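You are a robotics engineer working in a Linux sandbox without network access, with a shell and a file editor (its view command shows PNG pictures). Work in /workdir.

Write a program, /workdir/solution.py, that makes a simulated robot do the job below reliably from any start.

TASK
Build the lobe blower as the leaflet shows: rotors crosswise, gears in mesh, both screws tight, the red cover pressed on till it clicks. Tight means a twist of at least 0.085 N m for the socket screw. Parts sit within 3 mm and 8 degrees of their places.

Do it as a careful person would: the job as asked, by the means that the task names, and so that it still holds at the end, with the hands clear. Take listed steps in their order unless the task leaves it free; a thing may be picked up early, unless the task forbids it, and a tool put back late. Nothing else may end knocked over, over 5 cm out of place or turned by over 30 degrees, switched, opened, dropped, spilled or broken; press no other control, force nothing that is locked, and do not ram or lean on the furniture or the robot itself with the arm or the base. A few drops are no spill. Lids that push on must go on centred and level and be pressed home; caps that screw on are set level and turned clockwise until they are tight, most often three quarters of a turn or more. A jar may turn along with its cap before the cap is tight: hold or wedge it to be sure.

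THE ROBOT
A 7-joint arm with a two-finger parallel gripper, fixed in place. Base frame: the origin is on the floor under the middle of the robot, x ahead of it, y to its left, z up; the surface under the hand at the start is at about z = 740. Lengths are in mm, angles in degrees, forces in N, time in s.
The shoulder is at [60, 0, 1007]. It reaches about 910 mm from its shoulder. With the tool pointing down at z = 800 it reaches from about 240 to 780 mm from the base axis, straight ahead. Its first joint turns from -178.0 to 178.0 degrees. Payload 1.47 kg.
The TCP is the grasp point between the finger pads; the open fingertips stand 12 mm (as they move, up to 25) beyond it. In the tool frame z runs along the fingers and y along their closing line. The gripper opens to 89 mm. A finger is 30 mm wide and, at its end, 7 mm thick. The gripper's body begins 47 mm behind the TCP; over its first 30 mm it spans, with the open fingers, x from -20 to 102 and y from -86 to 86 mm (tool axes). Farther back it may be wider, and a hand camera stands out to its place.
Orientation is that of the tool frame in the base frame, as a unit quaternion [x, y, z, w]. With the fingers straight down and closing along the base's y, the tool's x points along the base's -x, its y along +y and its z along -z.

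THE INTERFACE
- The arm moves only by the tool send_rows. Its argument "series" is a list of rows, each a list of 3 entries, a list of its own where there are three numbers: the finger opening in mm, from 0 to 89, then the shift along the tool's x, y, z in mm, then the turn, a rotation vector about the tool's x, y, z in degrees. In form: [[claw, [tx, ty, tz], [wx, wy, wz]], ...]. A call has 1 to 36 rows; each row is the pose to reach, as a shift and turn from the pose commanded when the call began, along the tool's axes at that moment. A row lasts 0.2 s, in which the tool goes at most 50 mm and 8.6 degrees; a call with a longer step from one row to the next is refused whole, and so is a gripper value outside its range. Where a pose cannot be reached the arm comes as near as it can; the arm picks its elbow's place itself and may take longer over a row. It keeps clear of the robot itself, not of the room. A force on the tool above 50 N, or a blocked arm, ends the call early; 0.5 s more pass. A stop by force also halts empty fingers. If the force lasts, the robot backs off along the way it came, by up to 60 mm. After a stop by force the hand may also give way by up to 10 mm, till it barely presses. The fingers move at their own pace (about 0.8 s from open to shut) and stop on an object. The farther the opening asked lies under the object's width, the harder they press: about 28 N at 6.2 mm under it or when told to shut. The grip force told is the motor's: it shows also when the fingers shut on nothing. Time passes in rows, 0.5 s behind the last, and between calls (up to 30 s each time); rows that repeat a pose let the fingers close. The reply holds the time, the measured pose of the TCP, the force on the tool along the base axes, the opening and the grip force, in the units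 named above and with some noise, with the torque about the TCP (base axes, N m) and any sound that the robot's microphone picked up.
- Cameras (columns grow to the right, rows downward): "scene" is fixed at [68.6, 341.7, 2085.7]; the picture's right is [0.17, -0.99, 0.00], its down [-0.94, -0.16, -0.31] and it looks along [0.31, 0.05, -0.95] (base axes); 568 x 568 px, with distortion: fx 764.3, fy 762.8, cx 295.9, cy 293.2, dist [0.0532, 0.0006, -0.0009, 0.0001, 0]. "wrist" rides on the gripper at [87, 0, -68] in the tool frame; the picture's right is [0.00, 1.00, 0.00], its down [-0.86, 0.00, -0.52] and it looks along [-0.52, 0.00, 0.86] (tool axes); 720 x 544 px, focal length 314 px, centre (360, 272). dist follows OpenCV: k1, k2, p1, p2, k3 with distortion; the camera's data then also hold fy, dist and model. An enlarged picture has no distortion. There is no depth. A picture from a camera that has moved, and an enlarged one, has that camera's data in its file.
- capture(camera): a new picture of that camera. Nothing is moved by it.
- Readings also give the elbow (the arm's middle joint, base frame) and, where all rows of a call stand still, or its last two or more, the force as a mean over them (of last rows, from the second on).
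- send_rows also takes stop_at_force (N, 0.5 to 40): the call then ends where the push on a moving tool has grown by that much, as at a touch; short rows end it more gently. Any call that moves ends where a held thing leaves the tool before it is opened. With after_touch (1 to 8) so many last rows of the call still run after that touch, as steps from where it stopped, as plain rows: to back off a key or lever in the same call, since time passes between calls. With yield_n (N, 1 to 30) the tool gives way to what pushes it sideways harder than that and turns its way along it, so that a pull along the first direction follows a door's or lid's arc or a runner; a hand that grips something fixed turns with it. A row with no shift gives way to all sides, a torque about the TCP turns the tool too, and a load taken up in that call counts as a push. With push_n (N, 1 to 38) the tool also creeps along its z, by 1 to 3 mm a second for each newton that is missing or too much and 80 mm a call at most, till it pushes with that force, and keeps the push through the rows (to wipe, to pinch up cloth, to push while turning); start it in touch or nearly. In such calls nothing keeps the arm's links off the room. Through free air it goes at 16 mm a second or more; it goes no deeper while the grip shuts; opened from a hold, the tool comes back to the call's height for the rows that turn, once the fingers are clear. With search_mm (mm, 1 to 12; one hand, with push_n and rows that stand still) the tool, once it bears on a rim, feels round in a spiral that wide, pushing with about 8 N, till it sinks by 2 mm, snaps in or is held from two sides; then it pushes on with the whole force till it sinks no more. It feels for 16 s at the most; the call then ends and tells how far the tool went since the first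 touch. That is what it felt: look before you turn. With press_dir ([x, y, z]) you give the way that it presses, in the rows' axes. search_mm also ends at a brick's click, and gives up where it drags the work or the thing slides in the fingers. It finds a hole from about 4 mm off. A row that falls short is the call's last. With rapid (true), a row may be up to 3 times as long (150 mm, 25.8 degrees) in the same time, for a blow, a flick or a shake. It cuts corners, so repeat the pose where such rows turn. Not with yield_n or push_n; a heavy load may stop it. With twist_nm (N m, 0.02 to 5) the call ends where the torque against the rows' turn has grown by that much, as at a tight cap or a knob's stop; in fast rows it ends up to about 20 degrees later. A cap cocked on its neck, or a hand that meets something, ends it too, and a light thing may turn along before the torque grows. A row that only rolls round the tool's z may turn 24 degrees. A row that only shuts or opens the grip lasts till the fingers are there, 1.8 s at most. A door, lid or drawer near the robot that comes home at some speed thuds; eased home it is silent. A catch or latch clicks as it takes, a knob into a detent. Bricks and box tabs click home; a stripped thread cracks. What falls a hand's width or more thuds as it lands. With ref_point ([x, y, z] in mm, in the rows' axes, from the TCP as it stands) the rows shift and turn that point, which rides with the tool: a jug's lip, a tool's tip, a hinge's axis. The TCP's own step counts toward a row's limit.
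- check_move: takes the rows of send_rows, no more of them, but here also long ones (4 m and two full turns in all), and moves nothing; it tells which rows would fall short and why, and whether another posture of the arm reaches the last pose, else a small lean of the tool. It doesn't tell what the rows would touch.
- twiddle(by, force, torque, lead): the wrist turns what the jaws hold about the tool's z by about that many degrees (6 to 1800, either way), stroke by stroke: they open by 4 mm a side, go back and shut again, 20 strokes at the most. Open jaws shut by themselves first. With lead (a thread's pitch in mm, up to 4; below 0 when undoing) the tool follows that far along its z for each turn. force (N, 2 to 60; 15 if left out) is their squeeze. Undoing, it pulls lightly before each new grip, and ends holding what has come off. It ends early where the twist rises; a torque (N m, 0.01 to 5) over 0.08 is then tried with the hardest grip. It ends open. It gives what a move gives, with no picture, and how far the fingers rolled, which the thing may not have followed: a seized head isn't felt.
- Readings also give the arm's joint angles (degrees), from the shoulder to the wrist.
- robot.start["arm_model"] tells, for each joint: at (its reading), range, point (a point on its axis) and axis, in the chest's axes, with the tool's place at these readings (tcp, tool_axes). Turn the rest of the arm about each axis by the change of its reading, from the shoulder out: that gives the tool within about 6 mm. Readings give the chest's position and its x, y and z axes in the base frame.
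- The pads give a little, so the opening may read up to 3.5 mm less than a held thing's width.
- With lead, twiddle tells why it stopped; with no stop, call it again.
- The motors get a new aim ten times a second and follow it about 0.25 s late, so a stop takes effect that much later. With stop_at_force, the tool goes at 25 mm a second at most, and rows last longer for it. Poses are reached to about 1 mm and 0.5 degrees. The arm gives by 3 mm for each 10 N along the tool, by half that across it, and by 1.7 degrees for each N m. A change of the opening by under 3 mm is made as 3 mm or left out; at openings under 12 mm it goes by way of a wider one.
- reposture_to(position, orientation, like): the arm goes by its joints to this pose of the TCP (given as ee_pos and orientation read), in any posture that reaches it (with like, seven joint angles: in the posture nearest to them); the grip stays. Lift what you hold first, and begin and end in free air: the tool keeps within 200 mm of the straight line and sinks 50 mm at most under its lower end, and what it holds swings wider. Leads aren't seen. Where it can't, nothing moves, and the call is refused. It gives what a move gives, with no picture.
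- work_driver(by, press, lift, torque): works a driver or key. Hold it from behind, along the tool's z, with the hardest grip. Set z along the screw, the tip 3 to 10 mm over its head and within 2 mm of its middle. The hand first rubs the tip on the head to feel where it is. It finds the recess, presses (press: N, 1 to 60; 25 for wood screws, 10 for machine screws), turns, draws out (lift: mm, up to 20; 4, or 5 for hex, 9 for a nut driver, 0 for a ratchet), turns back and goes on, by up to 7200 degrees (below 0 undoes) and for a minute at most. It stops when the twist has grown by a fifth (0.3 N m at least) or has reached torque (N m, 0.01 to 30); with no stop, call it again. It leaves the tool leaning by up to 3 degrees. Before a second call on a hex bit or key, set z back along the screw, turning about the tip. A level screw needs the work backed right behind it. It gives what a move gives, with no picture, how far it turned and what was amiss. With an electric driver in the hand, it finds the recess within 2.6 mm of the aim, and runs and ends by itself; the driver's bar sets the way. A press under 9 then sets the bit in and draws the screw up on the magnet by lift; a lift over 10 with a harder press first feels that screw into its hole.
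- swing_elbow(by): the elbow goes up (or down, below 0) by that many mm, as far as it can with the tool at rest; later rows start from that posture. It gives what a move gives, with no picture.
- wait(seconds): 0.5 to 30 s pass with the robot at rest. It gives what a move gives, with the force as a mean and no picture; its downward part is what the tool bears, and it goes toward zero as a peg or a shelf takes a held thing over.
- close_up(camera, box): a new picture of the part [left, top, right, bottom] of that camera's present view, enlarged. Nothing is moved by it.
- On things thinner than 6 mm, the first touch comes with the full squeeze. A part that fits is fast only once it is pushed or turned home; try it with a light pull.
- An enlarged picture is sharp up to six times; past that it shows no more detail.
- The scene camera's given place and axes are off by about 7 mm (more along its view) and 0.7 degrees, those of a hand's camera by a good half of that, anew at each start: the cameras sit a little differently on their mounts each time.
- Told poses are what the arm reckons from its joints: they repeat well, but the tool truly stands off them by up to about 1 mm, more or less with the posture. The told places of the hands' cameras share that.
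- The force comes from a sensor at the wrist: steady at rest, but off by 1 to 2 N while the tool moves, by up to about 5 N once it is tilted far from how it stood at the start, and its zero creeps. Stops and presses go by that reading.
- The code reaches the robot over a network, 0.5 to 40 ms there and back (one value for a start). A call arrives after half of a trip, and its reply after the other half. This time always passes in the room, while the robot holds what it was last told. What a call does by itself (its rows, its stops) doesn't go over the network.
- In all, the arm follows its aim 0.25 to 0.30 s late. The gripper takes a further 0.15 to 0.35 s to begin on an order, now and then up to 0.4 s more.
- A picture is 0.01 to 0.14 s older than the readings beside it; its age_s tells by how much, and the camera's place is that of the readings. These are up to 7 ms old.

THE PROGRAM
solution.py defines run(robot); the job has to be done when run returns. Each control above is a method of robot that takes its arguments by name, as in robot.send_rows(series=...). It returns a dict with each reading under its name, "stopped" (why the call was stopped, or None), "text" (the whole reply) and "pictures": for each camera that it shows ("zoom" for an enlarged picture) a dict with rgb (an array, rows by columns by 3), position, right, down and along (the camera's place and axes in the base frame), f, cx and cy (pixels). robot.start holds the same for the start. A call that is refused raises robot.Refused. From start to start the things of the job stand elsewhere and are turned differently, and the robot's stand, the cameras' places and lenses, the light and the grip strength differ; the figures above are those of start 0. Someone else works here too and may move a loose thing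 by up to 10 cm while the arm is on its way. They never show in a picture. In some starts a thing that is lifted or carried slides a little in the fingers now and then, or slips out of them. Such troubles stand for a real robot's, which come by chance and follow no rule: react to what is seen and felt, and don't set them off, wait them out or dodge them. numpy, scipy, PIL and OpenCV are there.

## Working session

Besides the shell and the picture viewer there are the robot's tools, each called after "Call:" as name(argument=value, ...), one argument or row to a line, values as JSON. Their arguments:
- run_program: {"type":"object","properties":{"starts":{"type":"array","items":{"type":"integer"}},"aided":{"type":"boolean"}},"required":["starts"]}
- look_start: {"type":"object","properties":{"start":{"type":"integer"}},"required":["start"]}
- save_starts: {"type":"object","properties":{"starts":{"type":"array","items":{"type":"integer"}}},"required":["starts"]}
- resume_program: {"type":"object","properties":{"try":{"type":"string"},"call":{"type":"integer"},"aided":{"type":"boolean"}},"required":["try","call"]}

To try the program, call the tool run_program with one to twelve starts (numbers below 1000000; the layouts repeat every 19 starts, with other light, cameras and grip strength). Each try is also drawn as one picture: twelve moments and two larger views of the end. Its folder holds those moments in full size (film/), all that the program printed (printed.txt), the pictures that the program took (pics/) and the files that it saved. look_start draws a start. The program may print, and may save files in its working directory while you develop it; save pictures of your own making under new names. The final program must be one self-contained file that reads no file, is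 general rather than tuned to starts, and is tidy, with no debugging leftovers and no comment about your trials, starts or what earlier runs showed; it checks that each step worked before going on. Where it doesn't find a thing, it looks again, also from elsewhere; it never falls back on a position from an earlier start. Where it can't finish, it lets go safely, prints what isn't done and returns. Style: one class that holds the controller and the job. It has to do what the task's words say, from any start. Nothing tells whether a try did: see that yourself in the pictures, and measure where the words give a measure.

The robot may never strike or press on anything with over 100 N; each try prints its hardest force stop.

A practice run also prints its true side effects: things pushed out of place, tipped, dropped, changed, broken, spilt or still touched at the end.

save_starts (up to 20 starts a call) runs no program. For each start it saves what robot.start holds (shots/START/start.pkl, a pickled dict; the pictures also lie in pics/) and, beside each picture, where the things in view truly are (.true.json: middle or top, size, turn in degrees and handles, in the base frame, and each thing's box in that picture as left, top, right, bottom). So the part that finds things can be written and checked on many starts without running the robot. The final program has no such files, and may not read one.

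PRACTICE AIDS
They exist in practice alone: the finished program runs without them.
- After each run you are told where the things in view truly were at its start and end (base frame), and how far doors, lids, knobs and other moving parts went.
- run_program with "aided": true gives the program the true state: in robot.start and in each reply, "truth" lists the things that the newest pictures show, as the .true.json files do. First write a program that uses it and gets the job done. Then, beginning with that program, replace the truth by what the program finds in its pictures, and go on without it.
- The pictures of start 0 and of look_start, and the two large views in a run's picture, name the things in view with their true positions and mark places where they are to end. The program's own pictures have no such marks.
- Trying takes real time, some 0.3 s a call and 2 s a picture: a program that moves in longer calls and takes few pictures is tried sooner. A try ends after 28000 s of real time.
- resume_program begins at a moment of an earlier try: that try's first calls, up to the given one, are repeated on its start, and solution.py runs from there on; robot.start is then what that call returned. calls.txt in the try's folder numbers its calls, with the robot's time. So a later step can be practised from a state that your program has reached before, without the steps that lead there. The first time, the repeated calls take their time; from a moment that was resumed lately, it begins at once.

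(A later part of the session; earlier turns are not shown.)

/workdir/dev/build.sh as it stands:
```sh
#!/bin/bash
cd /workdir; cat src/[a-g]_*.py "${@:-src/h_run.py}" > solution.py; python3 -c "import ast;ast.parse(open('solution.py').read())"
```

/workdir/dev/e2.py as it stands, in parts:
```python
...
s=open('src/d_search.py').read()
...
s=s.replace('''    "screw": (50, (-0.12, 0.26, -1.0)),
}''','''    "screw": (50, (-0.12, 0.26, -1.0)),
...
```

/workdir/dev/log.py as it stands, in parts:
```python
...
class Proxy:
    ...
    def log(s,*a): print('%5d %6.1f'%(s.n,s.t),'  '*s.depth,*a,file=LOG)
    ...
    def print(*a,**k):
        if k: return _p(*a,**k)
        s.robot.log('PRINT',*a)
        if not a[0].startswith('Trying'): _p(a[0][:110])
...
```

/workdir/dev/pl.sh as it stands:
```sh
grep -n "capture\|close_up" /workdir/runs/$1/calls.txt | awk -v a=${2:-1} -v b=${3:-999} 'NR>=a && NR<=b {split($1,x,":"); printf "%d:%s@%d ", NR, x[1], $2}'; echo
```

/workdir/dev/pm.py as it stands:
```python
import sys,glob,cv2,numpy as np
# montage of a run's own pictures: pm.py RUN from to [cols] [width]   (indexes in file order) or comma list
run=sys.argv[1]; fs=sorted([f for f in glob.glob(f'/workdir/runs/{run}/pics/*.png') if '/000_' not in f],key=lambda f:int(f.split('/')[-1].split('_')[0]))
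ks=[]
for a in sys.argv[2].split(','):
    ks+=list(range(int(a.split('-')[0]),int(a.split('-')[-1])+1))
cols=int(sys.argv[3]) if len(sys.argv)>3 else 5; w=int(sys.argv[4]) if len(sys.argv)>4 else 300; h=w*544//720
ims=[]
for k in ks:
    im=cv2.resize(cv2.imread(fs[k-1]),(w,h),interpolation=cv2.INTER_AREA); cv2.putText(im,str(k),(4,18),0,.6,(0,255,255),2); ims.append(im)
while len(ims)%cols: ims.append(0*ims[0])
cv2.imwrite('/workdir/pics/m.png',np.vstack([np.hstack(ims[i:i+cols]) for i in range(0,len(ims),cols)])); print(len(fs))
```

Call:
resume_program(
  try="038_start122",
  call=1450,
  aided=true,
)

```text
start 122: the program ran to its end; ended at 2568 s after 343 calls; force stops 0; side effects: none; picture: runs/040_start122/film.png
truly, at the start (base frame, mm): blower base plate middle [437.0, 336.0, 752.0], turned 42.0 degrees; rotor casing middle [264.0, 412.0, 758.0], turned -48.0 degrees; head plate middle [591.0, 196.0, 749.0], turned 53.0 degrees; sealed bearing middle [338.0, 434.0, 747.0], turned -5.0 degrees; sealed bearing middle [143.0, 518.0, 747.0], turned -123.0 degrees; dowel pin middle [375.0, 573.0, 781.0], turned -45.0 degrees; lobe rotor middle [228.0, 612.0, 785.0], turned 62.0 degrees; timing gear middle [721.0, 318.0, 748.0], turned -17.0 degrees; sealed bearing middle [283.0, 765.0, 747.0], turned -131.0 degrees; sealed bearing middle [163.0, 458.0, 747.0], turned -19.0 degrees; dowel pin middle [403.0, 544.0, 781.0], turned -45.0 degrees; lobe rotor middle [498.0, 466.0, 785.0], turned -130.0 degrees; timing gear middle [522.0, 87.0, 748.0], turned 158.0 degrees; socket screw middle [704.0, 258.0, 775.0], turned -45.0 degrees; socket screw middle [732.0, 230.0, 775.0], turned -45.0 degrees; gear cover middle [717.0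, 99.0, 759.0], turned 51.0 degrees
truly, at the end (base frame, mm): blower base plate middle [436.0, 334.0, 752.0], turned 39.0 degrees; rotor casing middle [436.0, 334.0, 783.0], turned -141.0 degrees; head plate middle [436.0, 334.0, 811.0], turned 39.0 degrees; dowel pin middle [487.0, 355.0, 786.0], turned -65.0 degrees; socket screw middle [405.0, 289.0, 787.0], turned -31.0 degrees; socket screw middle [468.0, 379.0, 787.0], turned 124.0 degrees; gear cover middle [436.0, 334.0, 831.0], turned 39.0 degrees; leaflet middle [700.0, 569.0, 873.0], turned -42.0 degrees; hex key middle [778.0, 184.0, 802.0], turned 43.0 degrees
Trying again, as the cover doesn't go in.
done
```

```bash
cd /workdir; cat /tmp/n2.txt; r=$(ls -d runs/040*); cut -c1-200 $r/log.txt | head -70
```

```text
cover 0 0 .......... cpu 0.4
cover 90 0 .......... cpu 6.1
cover 180 0 .......... cpu 5.0
head plate 0 0 .....-.... cpu 0.4
head plate 180 0 .......... cpu 3.6
casing 0 0 .........1 cpu 0.3
casing 90 0 .......... cpu 7.7
Traceback (most recent call last):
  File "/workdir/dev/near.py", line 23, in <module>
    i=int(rng.integers(19)); b,part,st=scene(i,kind,rng.random()<.7); Q=beside(b,part,rest,rng,rng.uniform(0,6))
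                                       ~~~~~^^^^^^^^^^^^^^^^^^^^^^^^
  File "/workdir/dev/near.py", line 6, in scene
    R=Fake(i); b=B(R); R.b=b; b.i=i; b.notes=[]; b.survey(); steps=sum(plan(),[]); idx=[k for k,s in enumerate(steps) if s.kind==kind][-1 if late else 0]
                                                                                       ~~~~~~~~~~~~~~~~~~~~~~~~~~~~~~~~~~~~~~~~~~~~~~~^^^^^^^^^^^^^^^^^^^
IndexError: list index out of range
    1 2111.1  CAL [436.28 336.1  739.66] 0.12221256517510005
    1 2111.1  > back_off 
    6 2134.7  spot base True pic 2 [1.0, 0.99, 1.0] [436.38 335.86 739.66  41.9    0.  ] TRUE d=[ 0.6  0.1 -0.2] dyaw=0.1 tilt=0/0.0 z=[ 0. 25.] 
    6 2134.7  > install cover
    6 2134.7    > find cover
   24 2162.9      make_out 4 pic 9 [564. 342. 765.] 180:12.3(0.89) 180:11.7(0.87) 180:11.3(0.85)
   24 2162.9      recognise_part cover True [563.01 343.05 777.72  27.99 179.92] TRUE d=[-0.  -0.1  0.3] dyaw=0.0 tilt=180/179.9 z=[ 0. 38.] cpu 18
   24 2162.9    choose_grasp cover (78, (0, 0, 8), -40) op 89 fits False tilt 90 pinch [-7.  0. -8.] r 609 
   32 2191.4    measure_grip CLRT pic 10 [0.9, 0.89, 0.72] [ 0.  -0.3  0.1] [-0. -0.  0.] op 78.5 TRUE d=[-0.2  0.7 -0. ] dyaw=0.1 tilt=180/179.6 z=[119. 158.] 
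   32 2191.4    > park 
   34 2192.7      measure_grip CLRT pic 11 [0.81] [ 0.  -0.   0.1] [-0. -0.  0.] op 78.5 TRUE d=[-0.3  0.3  0.7] dyaw=0.2 tilt=180/179.6 z=[133. 172.] 
   38 2201.6      measure_grip T pic 12 [0.93] [0.1 0.  0.1] [-0. -0.  0.] op 78.5 TRUE d=[0.  0.1 0.1] dyaw=0.1 tilt=90/89.8 z=[ 7. 54.] 
   42 2205.7      press z 23.8 short 2.3 F [-0.3 -1.2  4.3]/4 op 78.5 
   47 2212.1    > find cover
   64 2238.5      make_out 4 pic 19 [259. 447. 763.] 90:12.1(0.98) 90:12.1(0.98) 90:11.2(0.98)
   64 2238.5      recognise_part cover True [ 248.44  470.83  763.   -154.31   90.06] TRUE d=[0.3 0.3 0. ] dyaw=0.3 tilt=90/90.1 z=[ 0. 46.] cpu 16
   64 2238.5    choose_grasp cover (78, (0, 0, 30), -40) op 89 fits False tilt 0 pinch [ 7. -0. -8.] r 507 cpu 7
   72 2271.2    measure_grip CLRT pic 20 [0.17, 0.23, 0.94] [ 0.1 -0.3  0.1] [-0.1 -0.   0.2] op 78.5 TRUE d=[-0.3  0.2  0.9] dyaw=0.3 tilt=90/90.1 z=[104. 151.] 
   72 2271.2    > park 
   74 2272.2      measure_grip CLRT pic 21 [0.98] [0.  0.  0.1] [-0.1 -0.   0.1] op 78.5 TRUE d=[-0.3  0.1  0.9] dyaw=0.3 tilt=90/90.1 z=[104. 151.] 
   79 2286.6      measure_grip T pic 22 [1.0] [0. 0. 0.] [-0.1  0.   0.1] op 78.5 TRUE d=[ 0.6 -0.1  0.3] dyaw=0.2 tilt=0/0.3 z=[ 9. 47.] 
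   88 2295.4      press z 0.3 short 1.8 F [-0.7  0.7  5.1]/4 op 78.5 
   93 2301.6    choose_grasp cover (46, 0, 0, 0) op 62 fits True tilt 0 pinch [ 0.  0. -6.] r 490 
   95 2305.1    spot cover True pic 23 [0.99] [259.59 448.14 739.79 110.77   0.  ] TRUE d=[ 0.4 -0.1  0.2] dyaw=0.2 tilt=0/0.0 z=[ 0. 38.] 
  103 2317.9    measure_grip CLRT pic 24 [0.93, 0.95, 0.91] [ 0.4 -0.2  0. ] [ 0.2 -0.  -0.2] op 46.5 TRUE d=[ 0.4 -0.9 -0.5] dyaw=0.0 tilt=0/0.1 z=[120. 159.] 
  106 2322.1    spot base True pic 25 [0.96] [436.35 336.06 739.63  41.93   0.  ] TRUE d=[ 0.6 -0.1 -0.1] dyaw=0.1 tilt=0/0.0 z=[ 0. 25.] 
  110 2325.0    measure_grip T pic 26 [0.94, 1.0, 0.95] [ 0. -0. -0.] [ 0.  -0.   0.2] op 46.5 TRUE d=[-0.2 -0.4 -0.4] dyaw=0.4 tilt=0/0.3 z=[112. 151.] 
  123 2338.2    press z 99.4 short -0.1 F [0.2 0.2 0.1]/6 op 46.5 
  141 2358.2    press z 77.6 short 1.1 F [-0.4 -0.2  6.6]/6 op 46.5 
  147 2364.5    press z 77.8 short 1.3 F [-0.6  0.   7. ]/6 op 46.5 
  153 2370.8    press z 78.0 short 1.5 F [-0.1 -0.6  8.6]/6 op 46.5 
  159 2377.1    press z 77.6 short 1.1 F [0.5 0.4 6.4]/6 op 46.5 
  165 2383.4    press z 77.5 short 1.0 F [0.4 0.2 7. ]/6 op 46.5 
  170 2388.5    press z 77.8 short 1.3 F [-0.1 -1.5  6.1]/6 op 46.5 
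  176 2394.8    press z 77.8 short 1.3 F [-0.5 -1.   7.2]/6 op 46.5 
  182 2401.1    press z 77.6 short 1.1 F [ 0.2 -1.5  6.7]/6 op 46.5 
  188 2407.4    press z 77.6 short 1.1 F [-0.6 -0.3  6.7]/6 op 46.5 
  194 2413.7    press z 77.5 short 1.0 F [ 0.1 -0.9  6.7]/6 op 46.5 
  200 2419.9    press z 77.6 short 1.1 F [-0.1 -0.4  6.8]/6 op 46.5 
  206 2426.2    press z 77.9 short 1.4 F [ 0.6 -1.7  6.8]/6 op 46.5 
  212 2432.5    press z 77.6 short 1.1 F [-0.7 -1.9  7.6]/6 op 46.5 
  218 2438.9    press z 77.7 short 1.2 F [ 0.9 -0.3  6.3]/6 op 46.5 
  224 2445.2    press z 77.7 short 1.2 F [ 0.3 -0.9  6.5]/6 op 46.5 
  230 2451.5    press z 77.9 short 1.4 F [-0.9 -1.   6.6]/6 op 46.5 
  236 2457.8    press z 77.6 short 1.1 F [0.3 1.  8.5]/6 op 46.5 
  240 2461.8    press z 79.6 short 3.1 F [-1.9 -0.4  7.2]/6 op 46.5 
  244 2465.9    press z 79.1 short 2.6 F [ 0.1 -0.9  5.3]/6 op 46.5 
  250 2472.3    press z 77.8 short 1.3 F [-0.8 -0.2  7.2]/6 op 46.5 
  256 2478.6    press z 77.6 short 1.1 F [-0.2 -1.1  6.8]/6 op 46.5 
  262 2484.8    press z 77.7 short 1.2 F [0.5 1.2 6.6]/6 op 46.5 
  268 2491.1    press z 77.7 short 1.2 F [ 0.5 -0.8  7. ]/6 op 46.5 
  274 2497.4    press z 77.6 short 1.1 F [-1.  -0.3  6.7]/6 op 46.5 
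  279 2502.6    press z 79.9 short 3.4 F [0.1 1.  8.1]/6 op 47.2 
  283 2506.6    press z 81.8 short 5.3 F [ 0.6 -1.6  7. ]/6 op 47.2 
  283 2506.6    RAISE lower RuntimeError("the cover doesn't go in")
  283 2506.6  PRINT Trying again, as the cover doesn't go in.
  283 2506.6  > back_off 
  289 2512.3  measure_grip CLRT pic 27 [0.39, 0.78, 0.94] [1.2 0.4 5.3] [-0.5  2.3 -0.2] op 46.5 TRUE d=[ 0.1 -0.4  0.6] dyaw=0.3 tilt=3/1.8 z=[119. 161.] 
  289 2512.3  > install cover
  292 2515.4    spot base True pic 28 [0.9] [435.91 333.77 739.83  39.18   0.  ] TRUE d=[ 0.1  0.2 -0.3] dyaw=-0.2 tilt=0/0.0 z=[ 0. 25.] 
  296 2518.3    measure_grip T pic 29 [0.89, 0.91, 0.89] [ 0. -0.  0.] [-0.  0.  0.] op 46.5 TRUE d=[-0.1 -0.1  0.4] dyaw=0.3 tilt=1/0.3 z=[112. 151.] 
  309 2531.3    press z 99.7 short 0.2 F [ 0.1  0.1 -0.2]/6 op 46.5 
  326 2550.0    press z 75.6 short -0.9 F [ 0.6  0.4 -0.2]/6 op 46.5 
  332 2556.7    HEARD ['heard: snap']
  333 2557.8    press z 71.7 short 1.0 F [ 0.4 -0.1 17.3]/15 op 46.5 
  339 2563.6    standing cover -0.2 pic 30 [1.0, 1.0] TRUE d=[0.1 0.2 0.2] dyaw=-0.2 tilt=0/0.0 z=[ 72. 110.] 
  339 2563.6  > withdraw 
  339 2563.6    > back_off 
```

```bash
cd /workdir; python3 - <<'E'
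import re,glob
for f in sorted(glob.glob('runs/0[23]*/log.txt')):
    if f[5:8]<'028': continue
    out=[];on=False
    for l in open(f):
        if '> install' in l: on='cover' in l
        if '> press_on' in l: out.append('P')if on else 0
        m=re.search(r'press z (\S+) short (\S+) F \[(.*?)\]/(\d+)',l)
        if m and (on or f[5:8] in('030','031')) and float(m[1])<90: out.append('%s(%.0f/%s)'%(m[1],float(m[3].split()[-1]),m[4]))
    if out: print(f[5:16],' '.join(out)[:420])
E
```

```text
028_start32 76.2(1/6) 70.2(16/15)
028_start37 76.7(-0/6) 72.8(16/15)
028_start38 80.0(7/6) 75.7(0/6) 73.0(16/15)
028_start39 76.5(-0/6) 72.1(16/15)
028_start42 0.3(7/4) 76.0(-0/6) 72.9(17/15)
029_start40 79.5(5/6) 79.9(6/6) 79.6(6/6) 79.9(7/6) 79.6(8/6) 79.9(7/6) 79.8(8/6) 79.7(8/6) 79.0(6/6) 80.7(2/6) 83.4(6/6) 85.4(9/6) 79.8(5/6) 79.9(4/6) 79.6(7/6) 79.6(7/6) 79.7(7/6) 79.4(4/6) 79.5(4/6) 79.6(11/6) 76.2(-0/6) 72.6(16/15)
029_start41 80.1(9/6) 80.3(7/6) 80.3(6/6) 79.9(8/6) 80.1(7/6) 75.4(0/6) 73.0(15/15)
029_start43 75.3(-0/6) 72.4(15/15)
029_start44 79.5(7/6) 79.5(4/6) 79.4(8/6) 79.4(7/6) 79.4(8/6) 79.6(8/6) 79.4(6/6) 79.5(5/6) 79.5(5/6) 79.2(6/6) 79.2(6/6) 79.4(8/6) 79.8(5/6) 79.4(7/6) 78.7(7/6) 79.4(5/6) 78.9(7/6) 79.6(6/6) 79.8(5/6) 79.5(6/6) 75.8(1/6) 71.3(17/15)
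030_start44 76.2(-0/6) 79.4(6/6) 79.2(5/6) 75.6(0/6) 79.6(7/6) 79.6(10/6) 79.3(8/6) 79.7(8/6) 75.2(-1/6) 79.4(6/6) 79.5(8/6) 79.6(8/6) 79.5(9/6) 76.6(-0/6) 79.7(8/6) 79.5(8/6) 76.8(0/6) 79.6(8/6) 79.5(8/6) 79.8(8/6) 79.3(8/6) 79.5(7/6) 79.6(8/6) 79.6(8/6) 79.6(6/6) 79.5(8/6) 79.3(8/6) 79.4(8/6) 79.2(4/6) 79.7(9/6) 79.5(7/6) 79.3(6/6) 79.3(8/6) 79.4(7/6) 79.3(9/6) 79.4(8/6) 79.4(7/6) 79.4(12/6) 79.3(10/6) 79.4(7/6) 79.5(7/6) 79.4
031_start44 79.9(6/6) 75.3(0/6) 79.8(7/6) 79.1(8/6) 79.0(8/6) 79.4(9/6) 76.0(-0/6) 79.7(5/6) 79.6(7/6) 79.2(6/6) 79.2(8/6) 79.6(7/6) 79.8(7/6) 79.1(8/6) 75.7(-0/6) 79.2(8/6) 79.4(8/6) 79.0(7/6) 79.2(8/6) 75.6(0/6) 79.9(6/6) 79.4(7/6) 75.8(-0/6)
032_start45 75.9(-1/6) 72.7(17/15)
032_start47 76.1(0/6) 73.0(15/15)
032_start48 80.7(6/6) 76.4(-0/6) 72.8(17/15)
032_start49 80.3(7/6) 80.1(6/6) 80.0(7/6) 79.5(8/6) 76.6(0/6) 73.1(16/15)
036_start10 80.5(8/6) 80.2(8/6) 79.9(6/6) 79.6(7/6) 80.2(7/6) 79.2(8/6) 76.4(0/6) 72.9(18/15) P
```

```bash
cd /workdir; pkill -f near.py; dev/build.sh; awk 'length>120' solution.py; python3 -m pyflakes solution.py 2>&1 | head; grep -c "Proxy\|truth" solution.py; timeout 200 python3 dev/dry.py 13 2>&1 | tail -4; rm -rf src_041; cp -r src src_041; cp solution.py dev/final_041.py; tail -3 solution.py
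```

```text
python3.13: No module named pyflakes
0
L 13 The blower is built.
    bea bea dow dow cas slide42 rot rot hea scr-7 scr-14 key35 park bea bea gea gea cov-21 sim 788 cpu 24 bad 0

def run(robot):
    BlowerBuilder(robot).build()
```

Call:
run_program(
  starts=[108,109,110,111,112],
)

```text
start 108: the program ran to its end; ended at 2192 s after 1584 calls; force stops 0; side effects: none; picture: runs/041_start108/film.png
truly, at the start (base frame, mm): blower base plate middle [653.0, 334.0, 752.0], turned -36.0 degrees; rotor casing middle [303.0, 354.0, 758.0], turned -76.0 degrees; head plate middle [434.0, 192.0, 749.0], turned -20.0 degrees; sealed bearing middle [509.0, 382.0, 747.0], turned -129.0 degrees; sealed bearing middle [247.0, 550.0, 747.0], turned 154.0 degrees; dowel pin middle [410.0, 537.0, 781.0], turned -45.0 degrees; lobe rotor middle [163.0, 590.0, 785.0], turned 97.0 degrees; timing gear middle [583.0, 162.0, 748.0], turned -116.0 degrees; sealed bearing middle [369.0, 417.0, 747.0], turned 170.0 degrees; sealed bearing middle [222.0, 458.0, 747.0], turned -43.0 degrees; dowel pin middle [438.0, 509.0, 781.0], turned -45.0 degrees; lobe rotor middle [336.0, 514.0, 785.0], turned -17.0 degrees; timing gear middle [591.0, 76.0, 748.0], turned -12.0 degrees; socket screw middle [739.0, 223.0, 775.0], turned -45.0 degrees; socket screw middle [767.0, 194.0, 775.0], turned -45.0 degrees; gear cover middle [833.0, 11.0, 759.0], turned -7.0 degrees
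truly, at the end (base frame, mm): blower base plate middle [618.0, 318.0, 752.0], turned -36.0 degrees; rotor casing middle [618.0, 318.0, 783.0], turned 144.0 degrees; head plate middle [619.0, 318.0, 811.0], turned -37.0 degrees; dowel pin middle [652.0, 275.0, 786.0], turned -81.0 degrees; dowel pin middle [584.0, 362.0, 786.0], turned 114.0 degrees; socket screw middle [567.0, 337.0, 787.0], turned 13.0 degrees; socket screw middle [670.0, 299.0, 787.0], turned -31.0 degrees; gear cover middle [619.0, 318.0, 831.0], turned 143.0 degrees; hex key middle [815.0, 150.0, 802.0], turned 46.0 degrees; leaflet middle [749.0, 546.0, 873.0], turned -43.0 degrees
Trying again, as the dowel slipped out of the fingers.
The blower is built.

start 109: the program ran to its end; ended at 1800 s after 1411 calls; force stops 0; side effects: none; picture: runs/041_start109/film.png
truly, at the start (base frame, mm): blower base plate middle [514.0, 217.0, 752.0], turned -137.0 degrees; rotor casing middle [132.0, 476.0, 758.0], turned -140.0 degrees; head plate middle [307.0, 198.0, 749.0], turned 165.0 degrees; sealed bearing middle [374.0, 373.0, 747.0], turned 157.0 degrees; sealed bearing middle [370.0, 263.0, 747.0], turned 59.0 degrees; dowel pin middle [304.0, 502.0, 781.0], turned -45.0 degrees; lobe rotor middle [250.0, 436.0, 785.0], turned -56.0 degrees; timing gear middle [811.0, 87.0, 748.0], turned -15.0 degrees; sealed bearing middle [111.0, 661.0, 747.0], turned -106.0 degrees; sealed bearing middle [345.0, 298.0, 747.0], turned 122.0 degrees; dowel pin middle [332.0, 474.0, 781.0], turned -45.0 degrees; lobe rotor middle [90.0, 545.0, 785.0], turned -162.0 degrees; timing gear middle [797.0, -86.0, 748.0], turned -42.0 degrees; socket screw middle [633.0, 187.0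, 775.0], turned -45.0 degrees; socket screw middle [661.0, 159.0, 775.0], turned -45.0 degrees; gear cover middle [564.0, 28.0, 759.0], turned -102.0 degrees
truly, at the end (base frame, mm): blower base plate middle [514.0, 217.0, 752.0], turned -137.0 degrees; rotor casing middle [514.0, 217.0, 783.0], turned 43.0 degrees; head plate middle [514.0, 217.0, 811.0], turned -137.0 degrees; dowel pin middle [563.0, 242.0, 786.0], turned -77.0 degrees; dowel pin middle [465.0, 192.0, 786.0], turned -108.0 degrees; socket screw middle [486.0, 170.0, 787.0], turned -7.0 degrees; socket screw middle [543.0, 264.0, 787.0], turned -132.0 degrees; gear cover middle [514.0, 217.0, 831.0], turned -137.0 degrees; hex key middle [707.0, 113.0, 802.0], turned 46.0 degrees; leaflet middle [539.0, 558.0, 873.0], turned -43.0 degrees
The blower is built.

start 110: the program ran to its end; ended at 1888 s after 1417 calls; force stops 0; side effects: none; picture: runs/041_start110/film.png
truly, at the start (base frame, mm): blower base plate middle [456.0, -102.0, 752.0], turned 67.0 degrees; rotor casing middle [287.0, -115.0, 758.0], turned 113.0 degrees; head plate middle [428.0, -270.0, 749.0], turned -159.0 degrees; sealed bearing middle [340.0, 43.0, 747.0], turned 179.0 degrees; sealed bearing middle [470.0, 285.0, 747.0], turned 75.0 degrees; dowel pin middle [520.0, 90.0, 781.0], turned -90.0 degrees; lobe rotor middle [345.0, 243.0, 785.0], turned -153.0 degrees; timing gear middle [332.0, -473.0, 748.0], turned 115.0 degrees; sealed bearing middle [284.0, 56.0, 747.0], turned -3.0 degrees; sealed bearing middle [560.0, 369.0, 747.0], turned 79.0 degrees; dowel pin middle [520.0, 50.0, 781.0], turned -90.0 degrees; lobe rotor middle [597.0, -121.0, 785.0], turned -38.0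 degrees; timing gear middle [302.0, -242.0, 748.0], turned 68.0 degrees; socket screw middle [530.0, -365.0, 775.0], turned -90.0 degrees; socket screw middle [530.0, -405.0, 775.0], turned -90.0 degrees; gear cover middle [413.0, -465.0, 759.0], turned 3.0 degrees
truly, at the end (base frame, mm): blower base plate middle [455.0, -102.0, 752.0], turned 67.0 degrees; rotor casing middle [455.0, -102.0, 783.0], turned -114.0 degrees; head plate middle [455.0, -102.0, 811.0], turned -113.0 degrees; dowel pin middle [490.0, -59.0, 786.0], turned -1.0 degrees; dowel pin middle [420.0, -145.0, 786.0], turned -129.0 degrees; socket screw middle [463.0, -47.0, 787.0], turned -172.0 degrees; gear cover middle [455.0, -102.0, 831.0], turned -113.0 degrees; leaflet middle [763.0, -213.0, 873.0], turned -83.0 degrees; hex key middle [528.0, -470.0, 802.0], turned 0.0 degrees
The blower is built.

start 111: the program ran to its end; ended at 1928 s after 1484 calls; force stops 0; side effects: none; picture: runs/041_start111/film.png
truly, at the start (base frame, mm): blower base plate middle [461.0, 0.0, 752.0], turned 73.0 degrees; rotor casing middle [380.0, 224.0, 758.0], turned -97.0 degrees; head plate middle [509.0, -230.0, 749.0], turned 22.0 degrees; sealed bearing middle [536.0, 381.0, 747.0], turned 42.0 degrees; sealed bearing middle [494.0, 295.0, 747.0], turned 102.0 degrees; dowel pin middle [620.0, 190.0, 781.0], turned -90.0 degrees; lobe rotor middle [380.0, 421.0, 785.0], turned 22.0 degrees; timing gear middle [480.0, -427.0, 748.0], turned 89.0 degrees; sealed bearing middle [438.0, 360.0, 747.0], turned 73.0 degrees; sealed bearing middle [732.0, 328.0, 747.0], turned -106.0 degrees; dowel pin middle [620.0, 150.0, 781.0], turned -90.0 degrees; lobe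 rotor middle [495.0, 155.0, 785.0], turned -42.0 degrees; timing gear middle [455.0, -516.0, 748.0], turned 127.0 degrees; socket screw middle [630.0, -265.0, 775.0], turned -90.0 degrees; socket screw middle [630.0, -305.0, 775.0], turned -90.0 degrees; gear cover middle [385.0, -509.0, 759.0], turned 94.0 degrees
truly, at the end (base frame, mm): blower base plate middle [461.0, 0.0, 752.0], turned 73.0 degrees; rotor casing middle [460.0, 0.0, 783.0], turned -107.0 degrees; head plate middle [461.0, 0.0, 811.0], turned 73.0 degrees; dowel pin middle [490.0, 46.0, 786.0], turned -92.0 degrees; socket screw middle [462.0, 55.0, 787.0], turned -162.0 degrees; gear cover middle [461.0, 0.0, 831.0], turned -107.0 degrees; leaflet middle [818.0, -42.0, 873.0], turned -98.0 degrees; hex key middle [632.0, -369.0, 802.0], turned 0.0 degrees
Trying again, as the gear couldn't be taken.
The blower is built.

start 112: the program ran to its end; ended at 1825 s after 1381 calls; force stops 0; side effects: none; picture: runs/041_start112/film.png
truly, at the start (base frame, mm): blower base plate middle [549.0, 286.0, 752.0], turned -56.0 degrees; rotor casing middle [268.0, 292.0, 758.0], turned 82.0 degrees; head plate middle [529.0, 20.0, 749.0], turned 161.0 degrees; sealed bearing middle [421.0, 184.0, 747.0], turned -13.0 degrees; sealed bearing middle [372.0, 610.0, 747.0], turned -114.0 degrees; dowel pin middle [410.0, 467.0, 781.0], turned -45.0 degrees; lobe rotor middle [125.0, 609.0, 785.0], turned 59.0 degrees; timing gear middle [698.0, 39.0, 748.0], turned 107.0 degrees; sealed bearing middle [421.0, 554.0, 747.0], turned -13.0 degrees; sealed bearing middle [366.0, 421.0, 747.0], turned 82.0 degrees; dowel pin middle [438.0, 438.0, 781.0], turned -45.0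 degrees; lobe rotor middle [484.0, 574.0, 785.0], turned -134.0 degrees; timing gear middle [749.0, -1.0, 748.0], turned 68.0 degrees; socket screw middle [739.0, 152.0, 775.0], turned -45.0 degrees; socket screw middle [767.0, 124.0, 775.0], turned -45.0 degrees; gear cover middle [693.0, 223.0, 759.0], turned -109.0 degrees
truly, at the end (base frame, mm): blower base plate middle [549.0, 286.0, 752.0], turned -56.0 degrees; rotor casing middle [549.0, 286.0, 783.0], turned -56.0 degrees; head plate middle [548.0, 286.0, 811.0], turned 124.0 degrees; dowel pin middle [565.0, 233.0, 786.0], turned -116.0 degrees; socket screw middle [591.0, 250.0, 787.0], turned -19.0 degrees; gear cover middle [548.0, 286.0, 831.0], turned 124.0 degrees; leaflet middle [738.0, 487.0, 873.0], turned -42.0 degrees; hex key middle [813.0, 76.0, 802.0], turned 44.0 degrees
Trying again, as the bearing slipped out of the fingers.
The blower is built.
```

```bash
cd /workdir; cat > dev/ends.py <<'E'
import sys,glob,cv2,numpy as np
rows=[]
for run in sys.argv[1:]:
    d=glob.glob(f'/workdir/runs/{run}')[0]; fs=sorted([f for f in glob.glob(d+'/pics/*.png') if '/000_' not in f],key=lambda f:int(f.split('/')[-1].split('_')[0]))
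    ims=[cv2.imread(f) for f in fs]
    red=[((i[...,2].astype(int)>1.9*i[...,1].astype(int))&(i[...,2]>70)).mean() for i in ims]
    k=len(fs)-1
    while max(red[k-2:k])>.06: k-=1
    pick=[k-4,k-1,k+2,len(fs)-1]
    row=[cv2.resize(ims[min(j,len(fs)-1)],(360,272),interpolation=cv2.INTER_AREA) for j in pick]; cv2.putText(row[0],run[-3:],(4,20),0,.7,(0,255,255),2); rows.append(np.hstack(row))
cv2.imwrite('/workdir/pics/m.png',np.vstack(rows))
E
python3 dev/ends.py 041_start108 041_start109 041_start110 041_start111 041_start112; sh dev/pl.sh 041_start111 85
```

```text
85:1220@1629 86:1223@1631 87:1233@1646 88:1236@1651 89:1239@1654 90:1271@1688 91:1275@1694 92:1278@1697 93:1281@1700 94:1285@1703 95:1288@1706 96:1291@1709 97:1294@1711 98:1297@1714 99:1300@1717 100:1303@1720 101:1306@1722 102:1309@1725 103:1315@1731 104:1318@1734 105:1321@1736 106:1324@1739 107:1327@1742 108:1330@1745 109:1333@1747 110:1336@1750 111:1339@1753 112:1349@1767 113:1352@1775 114:1356@1778 115:1382@1806 116:1386@1810 117:1389@1817 118:1399@1831 119:1403@1839 120:1407@1842 121:1480@1923 
```

View /workdir/pics/m.png

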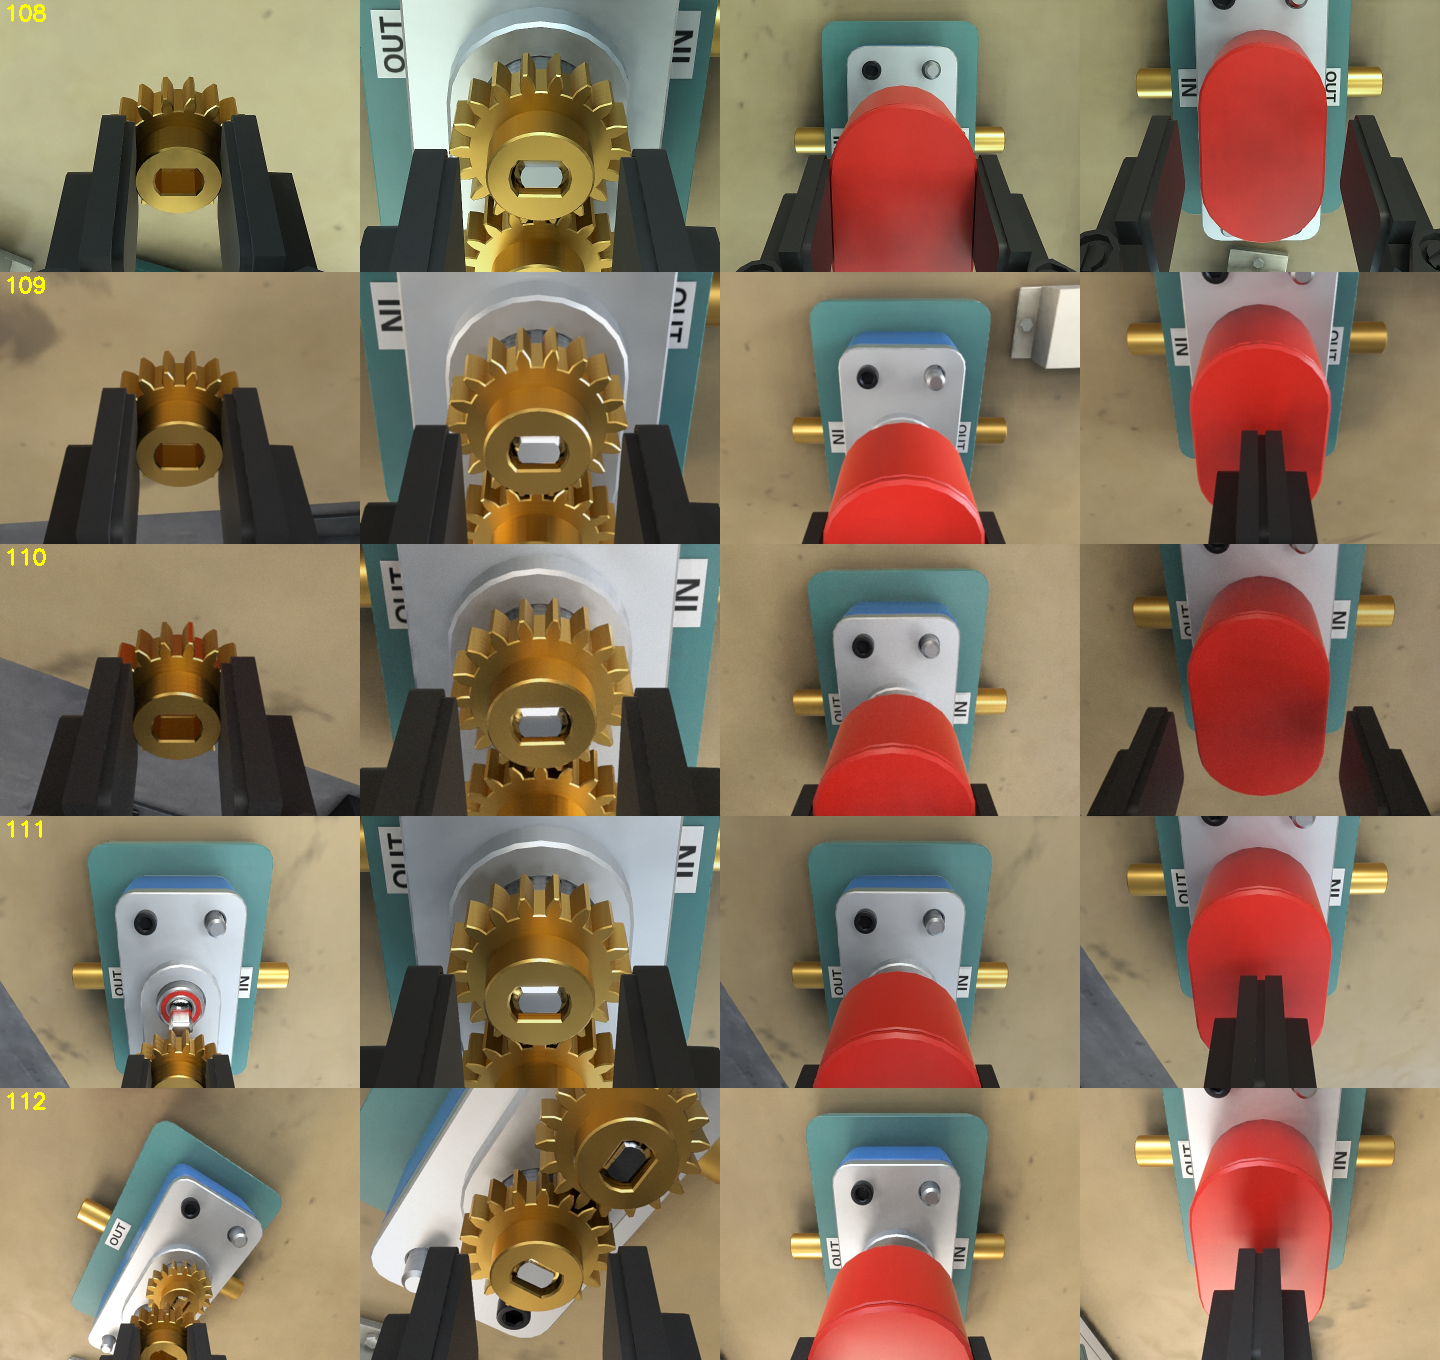

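Call:
run_program(
  starts=[113,114,115,116,117],
)

```text
start 113: the program ran to its end; ended at 2178 s after 1596 calls; force stops 0; side effects: none; picture: runs/042_start113/film.png
truly, at the start (base frame, mm): blower base plate middle [312.0, 321.0, 752.0], turned 31.0 degrees; rotor casing middle [126.0, 456.0, 758.0], turned 134.0 degrees; head plate middle [473.0, 230.0, 749.0], turned 157.0 degrees; sealed bearing middle [237.0, 437.0, 747.0], turned 70.0 degrees; sealed bearing middle [377.0, 445.0, 747.0], turned -158.0 degrees; dowel pin middle [233.0, 573.0, 781.0], turned -45.0 degrees; lobe rotor middle [263.0, 708.0, 785.0], turned -68.0 degrees; timing gear middle [378.0, 153.0, 748.0], turned 79.0 degrees; sealed bearing middle [20.0, 512.0, 747.0], turned -172.0 degrees; sealed bearing middle [369.0, 523.0, 747.0], turned -135.0 degrees; dowel pin middle [262.0, 544.0, 781.0], turned -45.0 degrees; lobe rotor middle [146.0, 539.0, 785.0], turned -44.0 degrees; timing gear middle [531.0, 38.0, 748.0], turned 118.0 degrees; socket screw middle [562.0, 258.0, 775.0], turned -45.0 degrees; socket screw middle [590.0, 230.0, 775.0], turned -45.0 degrees; gear cover middle [581.0, -70.0, 759.0], turned -111.0 degrees
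truly, at the end (base frame, mm): blower base plate middle [312.0, 321.0, 752.0], turned 31.0 degrees; rotor casing middle [312.0, 321.0, 783.0], turned 31.0 degrees; head plate middle [312.0, 321.0, 811.0], turned 30.0 degrees; dowel pin middle [366.0, 335.0, 786.0], turned -74.0 degrees; socket screw middle [350.0, 361.0, 787.0], turned -118.0 degrees; gear cover middle [312.0, 321.0, 831.0], turned -149.0 degrees; hex key middle [637.0, 184.0, 802.0], turned 45.0 degrees; leaflet middle [589.0, 573.0, 873.0], turned -49.0 degrees
Trying again, as the fingers missed the head plate.
The blower is built.

start 114: the program ran to its end; ended at 3035 s after 1307 calls; force stops 0; side effects: none; picture: runs/042_start114/film.png
truly, at the start (base frame, mm): blower base plate middle [445.0, 297.0, 752.0], turned 134.0 degrees; rotor casing middle [272.0, 377.0, 758.0], turned 134.0 degrees; head plate middle [515.0, 123.0, 749.0], turned 152.0 degrees; sealed bearing middle [391.0, 631.0, 747.0], turned -65.0 degrees; sealed bearing middle [144.0, 577.0, 747.0], turned -161.0 degrees; dowel pin middle [375.0, 573.0, 781.0], turned -45.0 degrees; lobe rotor middle [278.0, 555.0, 785.0], turned -110.0 degrees; timing gear middle [610.0, 22.0, 748.0], turned 64.0 degrees; sealed bearing middle [487.0, 647.0, 747.0], turned -121.0 degrees; sealed bearing middle [428.0, 743.0, 747.0], turned 142.0 degrees; dowel pin middle [403.0, 544.0, 781.0], turned -45.0 degrees; lobe rotor middle [322.0, 433.0, 785.0], turned -138.0 degrees; timing gear middle [613.0, 285.0, 748.0], turned 166.0 degrees; socket screw middle [704.0, 258.0, 775.0], turned -45.0 degrees; socket screw middle [732.0, 230.0, 775.0], turned -45.0 degrees; gear cover middle [525.0, 442.0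, 759.0], turned 46.0 degrees
truly, at the end (base frame, mm): blower base plate middle [445.0, 297.0, 752.0], turned 134.0 degrees; rotor casing middle [445.0, 298.0, 783.0], turned 134.0 degrees; head plate middle [446.0, 298.0, 811.0], turned 134.0 degrees; sealed bearing middle [144.0, 577.0, 747.0], turned -161.0 degrees; dowel pin middle [420.0, 346.0, 786.0], turned -61.0 degrees; lobe rotor middle [434.0, 309.0, 798.0], turned 44.0 degrees; timing gear middle [610.0, 22.0, 748.0], turned 64.0 degrees; sealed bearing middle [428.0, 743.0, 747.0], turned 142.0 degrees; lobe rotor middle [456.0, 286.0, 798.0], turned -46.0 degrees; timing gear middle [613.0, 285.0, 748.0], turned 166.0 degrees; socket screw middle [704.0, 258.0, 775.0], turned -45.0 degrees; socket screw middle [732.0, 230.0, 775.0], turned -45.0 degrees; gear cover middle [525.0, 442.0, 759.0], turned 46.0 degrees
Trying again, as the head plate slipped out of the fingers.
Trying again, as there was no room to take the head plate.
Trying again, as there is no way to get at the head plate.
Trying again, as there is no way to get at the head plate.
Trying again, as there is no way to get at the head plate.
Trying again, as there is no way to get at the head plate.
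Trying again, as there is no way to get at the head plate.
Trying again, as there is no way to get at the head plate.
Trying again, as there is no way to get at the head plate.
Giving up, as there is no way to get at the head plate. Not done: fit a head plate, fit a screw, fit a screw, tighten a screw, tighten a screw, put the key back, fit a bearing, fit a bearing, fit a gear, fit a gear, fit a cover.

start 115: the program ran to its end; ended at 2332 s after 1642 calls; force stops 0; side effects: none; picture: runs/042_start115/film.png
truly, at the start (base frame, mm): blower base plate middle [458.0, 295.0, 752.0], turned -158.0 degrees; rotor casing middle [421.0, 773.0, 758.0], turned -56.0 degrees; head plate middle [600.0, 386.0, 749.0], turned -62.0 degrees; sealed bearing middle [279.0, 493.0, 747.0], turned 168.0 degrees; sealed bearing middle [357.0, 395.0, 747.0], turned 43.0 degrees; dowel pin middle [375.0, 573.0, 781.0], turned -45.0 degrees; lobe rotor middle [526.0, 526.0, 785.0], turned -18.0 degrees; timing gear middle [717.0, 101.0, 748.0], turned 161.0 degrees; sealed bearing middle [321.0, 437.0, 747.0], turned 123.0 degrees; sealed bearing middle [147.0, 546.0, 747.0], turned -74.0 degrees; dowel pin middle [403.0, 544.0, 781.0], turned -45.0 degrees; lobe rotor middle [220.0, 504.0, 785.0], turned 61.0 degrees; timing gear middle [582.0, 99.0, 748.0], turned 14.0 degrees; socket screw middle [704.0, 258.0, 775.0], turned -45.0 degrees; socket screw middle [732.0, 230.0, 775.0], turned -45.0 degrees; gear cover middle [652.0, 3.0, 759.0], turned -128.0 degrees
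truly, at the end (base frame, mm): blower base plate middle [459.0, 295.0, 752.0], turned -158.0 degrees; rotor casing middle [458.0, 295.0, 783.0], turned 23.0 degrees; head plate middle [458.0, 295.0, 811.0], turned -157.0 degrees; dowel pin middle [404.0, 288.0, 786.0], turned -67.0 degrees; dowel pin middle [513.0, 302.0, 786.0], turned -3.0 degrees; socket screw middle [502.0, 330.0, 787.0], turned -35.0 degrees; gear cover middle [458.0, 295.0, 831.0], turned -158.0 degrees; hex key middle [776.0, 183.0, 802.0], turned 46.0 degrees; leaflet middle [685.0, 606.0, 873.0], turned -50.0 degrees
Trying again, as the fingers missed the bearing.
Trying again, as the dowel slipped out of the fingers.
Trying again, as there was no room to take the dowel.
Trying again, as the casing slipped out of the fingers.
Trying again, as the gear slipped out of the fingers.
The blower is built.

start 116: the program ran to its end; ended at 1738 s after 1335 calls; force stops 0; side effects: none; picture: runs/042_start116/film.png
truly, at the start (base frame, mm): blower base plate middle [449.0, 283.0, 752.0], turned -108.0 degrees; rotor casing middle [244.0, 398.0, 758.0], turned -62.0 degrees; head plate middle [607.0, -51.0, 749.0], turned 9.0 degrees; sealed bearing middle [365.0, 377.0, 747.0], turned -45.0 degrees; sealed bearing middle [317.0, 199.0, 747.0], turned 147.0 degrees; dowel pin middle [339.0, 467.0, 781.0], turned -45.0 degrees; lobe rotor middle [53.0, 542.0, 785.0], turned 12.0 degrees; timing gear middle [637.0, 91.0, 748.0], turned 32.0 degrees; sealed bearing middle [101.0, 417.0, 747.0], turned -97.0 degrees; sealed bearing middle [169.0, 506.0, 747.0], turned -146.0 degrees; dowel pin middle [368.0, 438.0, 781.0], turned -45.0 degrees; lobe rotor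 middle [292.0, 635.0, 785.0], turned -122.0 degrees; timing gear middle [755.0, -77.0, 748.0], turned -166.0 degrees; socket screw middle [668.0, 152.0, 775.0], turned -45.0 degrees; socket screw middle [697.0, 124.0, 775.0], turned -45.0 degrees; gear cover middle [521.0, 61.0, 759.0], turned 119.0 degrees
truly, at the end (base frame, mm): blower base plate middle [448.0, 283.0, 752.0], turned -108.0 degrees; rotor casing middle [447.0, 282.0, 783.0], turned -108.0 degrees; head plate middle [447.0, 282.0, 811.0], turned 72.0 degrees; dowel pin middle [478.0, 328.0, 786.0], turned -63.0 degrees; dowel pin middle [417.0, 236.0, 786.0], turned -108.0 degrees; socket screw middle [446.0, 228.0, 787.0], turned -41.0 degrees; socket screw middle [450.0, 338.0, 787.0], turned -149.0 degrees; gear cover middle [447.0, 282.0, 831.0], turned -109.0 degrees; leaflet middle [705.0, 434.0, 873.0], turned -56.0 degrees; hex key middle [744.0, 77.0, 802.0], turned 45.0 degrees
The blower is built.

start 117: the program ran to its end; ended at 1785 s after 1354 calls; force stops 0; side effects: none; picture: runs/042_start117/film.png
truly, at the start (base frame, mm): blower base plate middle [504.0, 224.0, 752.0], turned -46.0 degrees; rotor casing middle [376.0, 324.0, 758.0], turned 79.0 degrees; head plate middle [745.0, -123.0, 749.0], turned 102.0 degrees; sealed bearing middle [249.0, 625.0, 747.0], turned 146.0 degrees; sealed bearing middle [172.0, 510.0, 747.0], turned -94.0 degrees; dowel pin middle [410.0, 467.0, 781.0], turned -45.0 degrees; lobe rotor middle [168.0, 417.0, 785.0], turned 96.0 degrees; timing gear middle [551.0, 50.0, 748.0], turned 83.0 degrees; sealed bearing middle [227.0, 328.0, 747.0], turned -39.0 degrees; sealed bearing middle [274.0,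 354.0, 747.0], turned 125.0 degrees; dowel pin middle [438.0, 438.0, 781.0], turned -45.0 degrees; lobe rotor middle [348.0, 645.0, 785.0], turned 2.0 degrees; timing gear middle [673.0, -42.0, 748.0], turned -163.0 degrees; socket screw middle [739.0, 152.0, 775.0], turned -45.0 degrees; socket screw middle [767.0, 124.0, 775.0], turned -45.0 degrees; gear cover middle [566.0, 394.0, 759.0], turned -94.0 degrees
truly, at the end (base frame, mm): blower base plate middle [504.0, 224.0, 752.0], turned -46.0 degrees; rotor casing middle [503.0, 224.0, 783.0], turned -46.0 degrees; head plate middle [503.0, 224.0, 811.0], turned 134.0 degrees; dowel pin middle [529.0, 175.0, 786.0], turned -76.0 degrees; socket screw middle [551.0, 196.0, 787.0], turned -165.0 degrees; gear cover middle [503.0, 224.0, 831.0], turned 134.0 degrees; hex key middle [813.0, 77.0, 802.0], turned 45.0 degrees; leaflet middle [795.0, 419.0, 873.0], turned -48.0 degrees
Trying again, as the fingers missed the bearing.
The blower is built.
```

```bash
cd /workdir; sh dev/pl.sh 042_start114 45 75; python3 dev/pm.py 042_start114 49-66 6 260
```

```text
45:407@559 46:411@565 47:452@611 48:454@615 49:462@627 50:465@636 51:469@641 52:508@685 53:511@688 54:520@703 55:523@708 56:527@711 57:557@747 58:560@750 59:562@753 60:564@769 61:567@772 62:570@776 63:573@780 64:576@803 65:579@806 66:581@809 67:583@812 68:585@835 69:587@837 70:589@840 71:592@844 72:595@863 73:598@867 74:601@871 75:604@875 
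329
```

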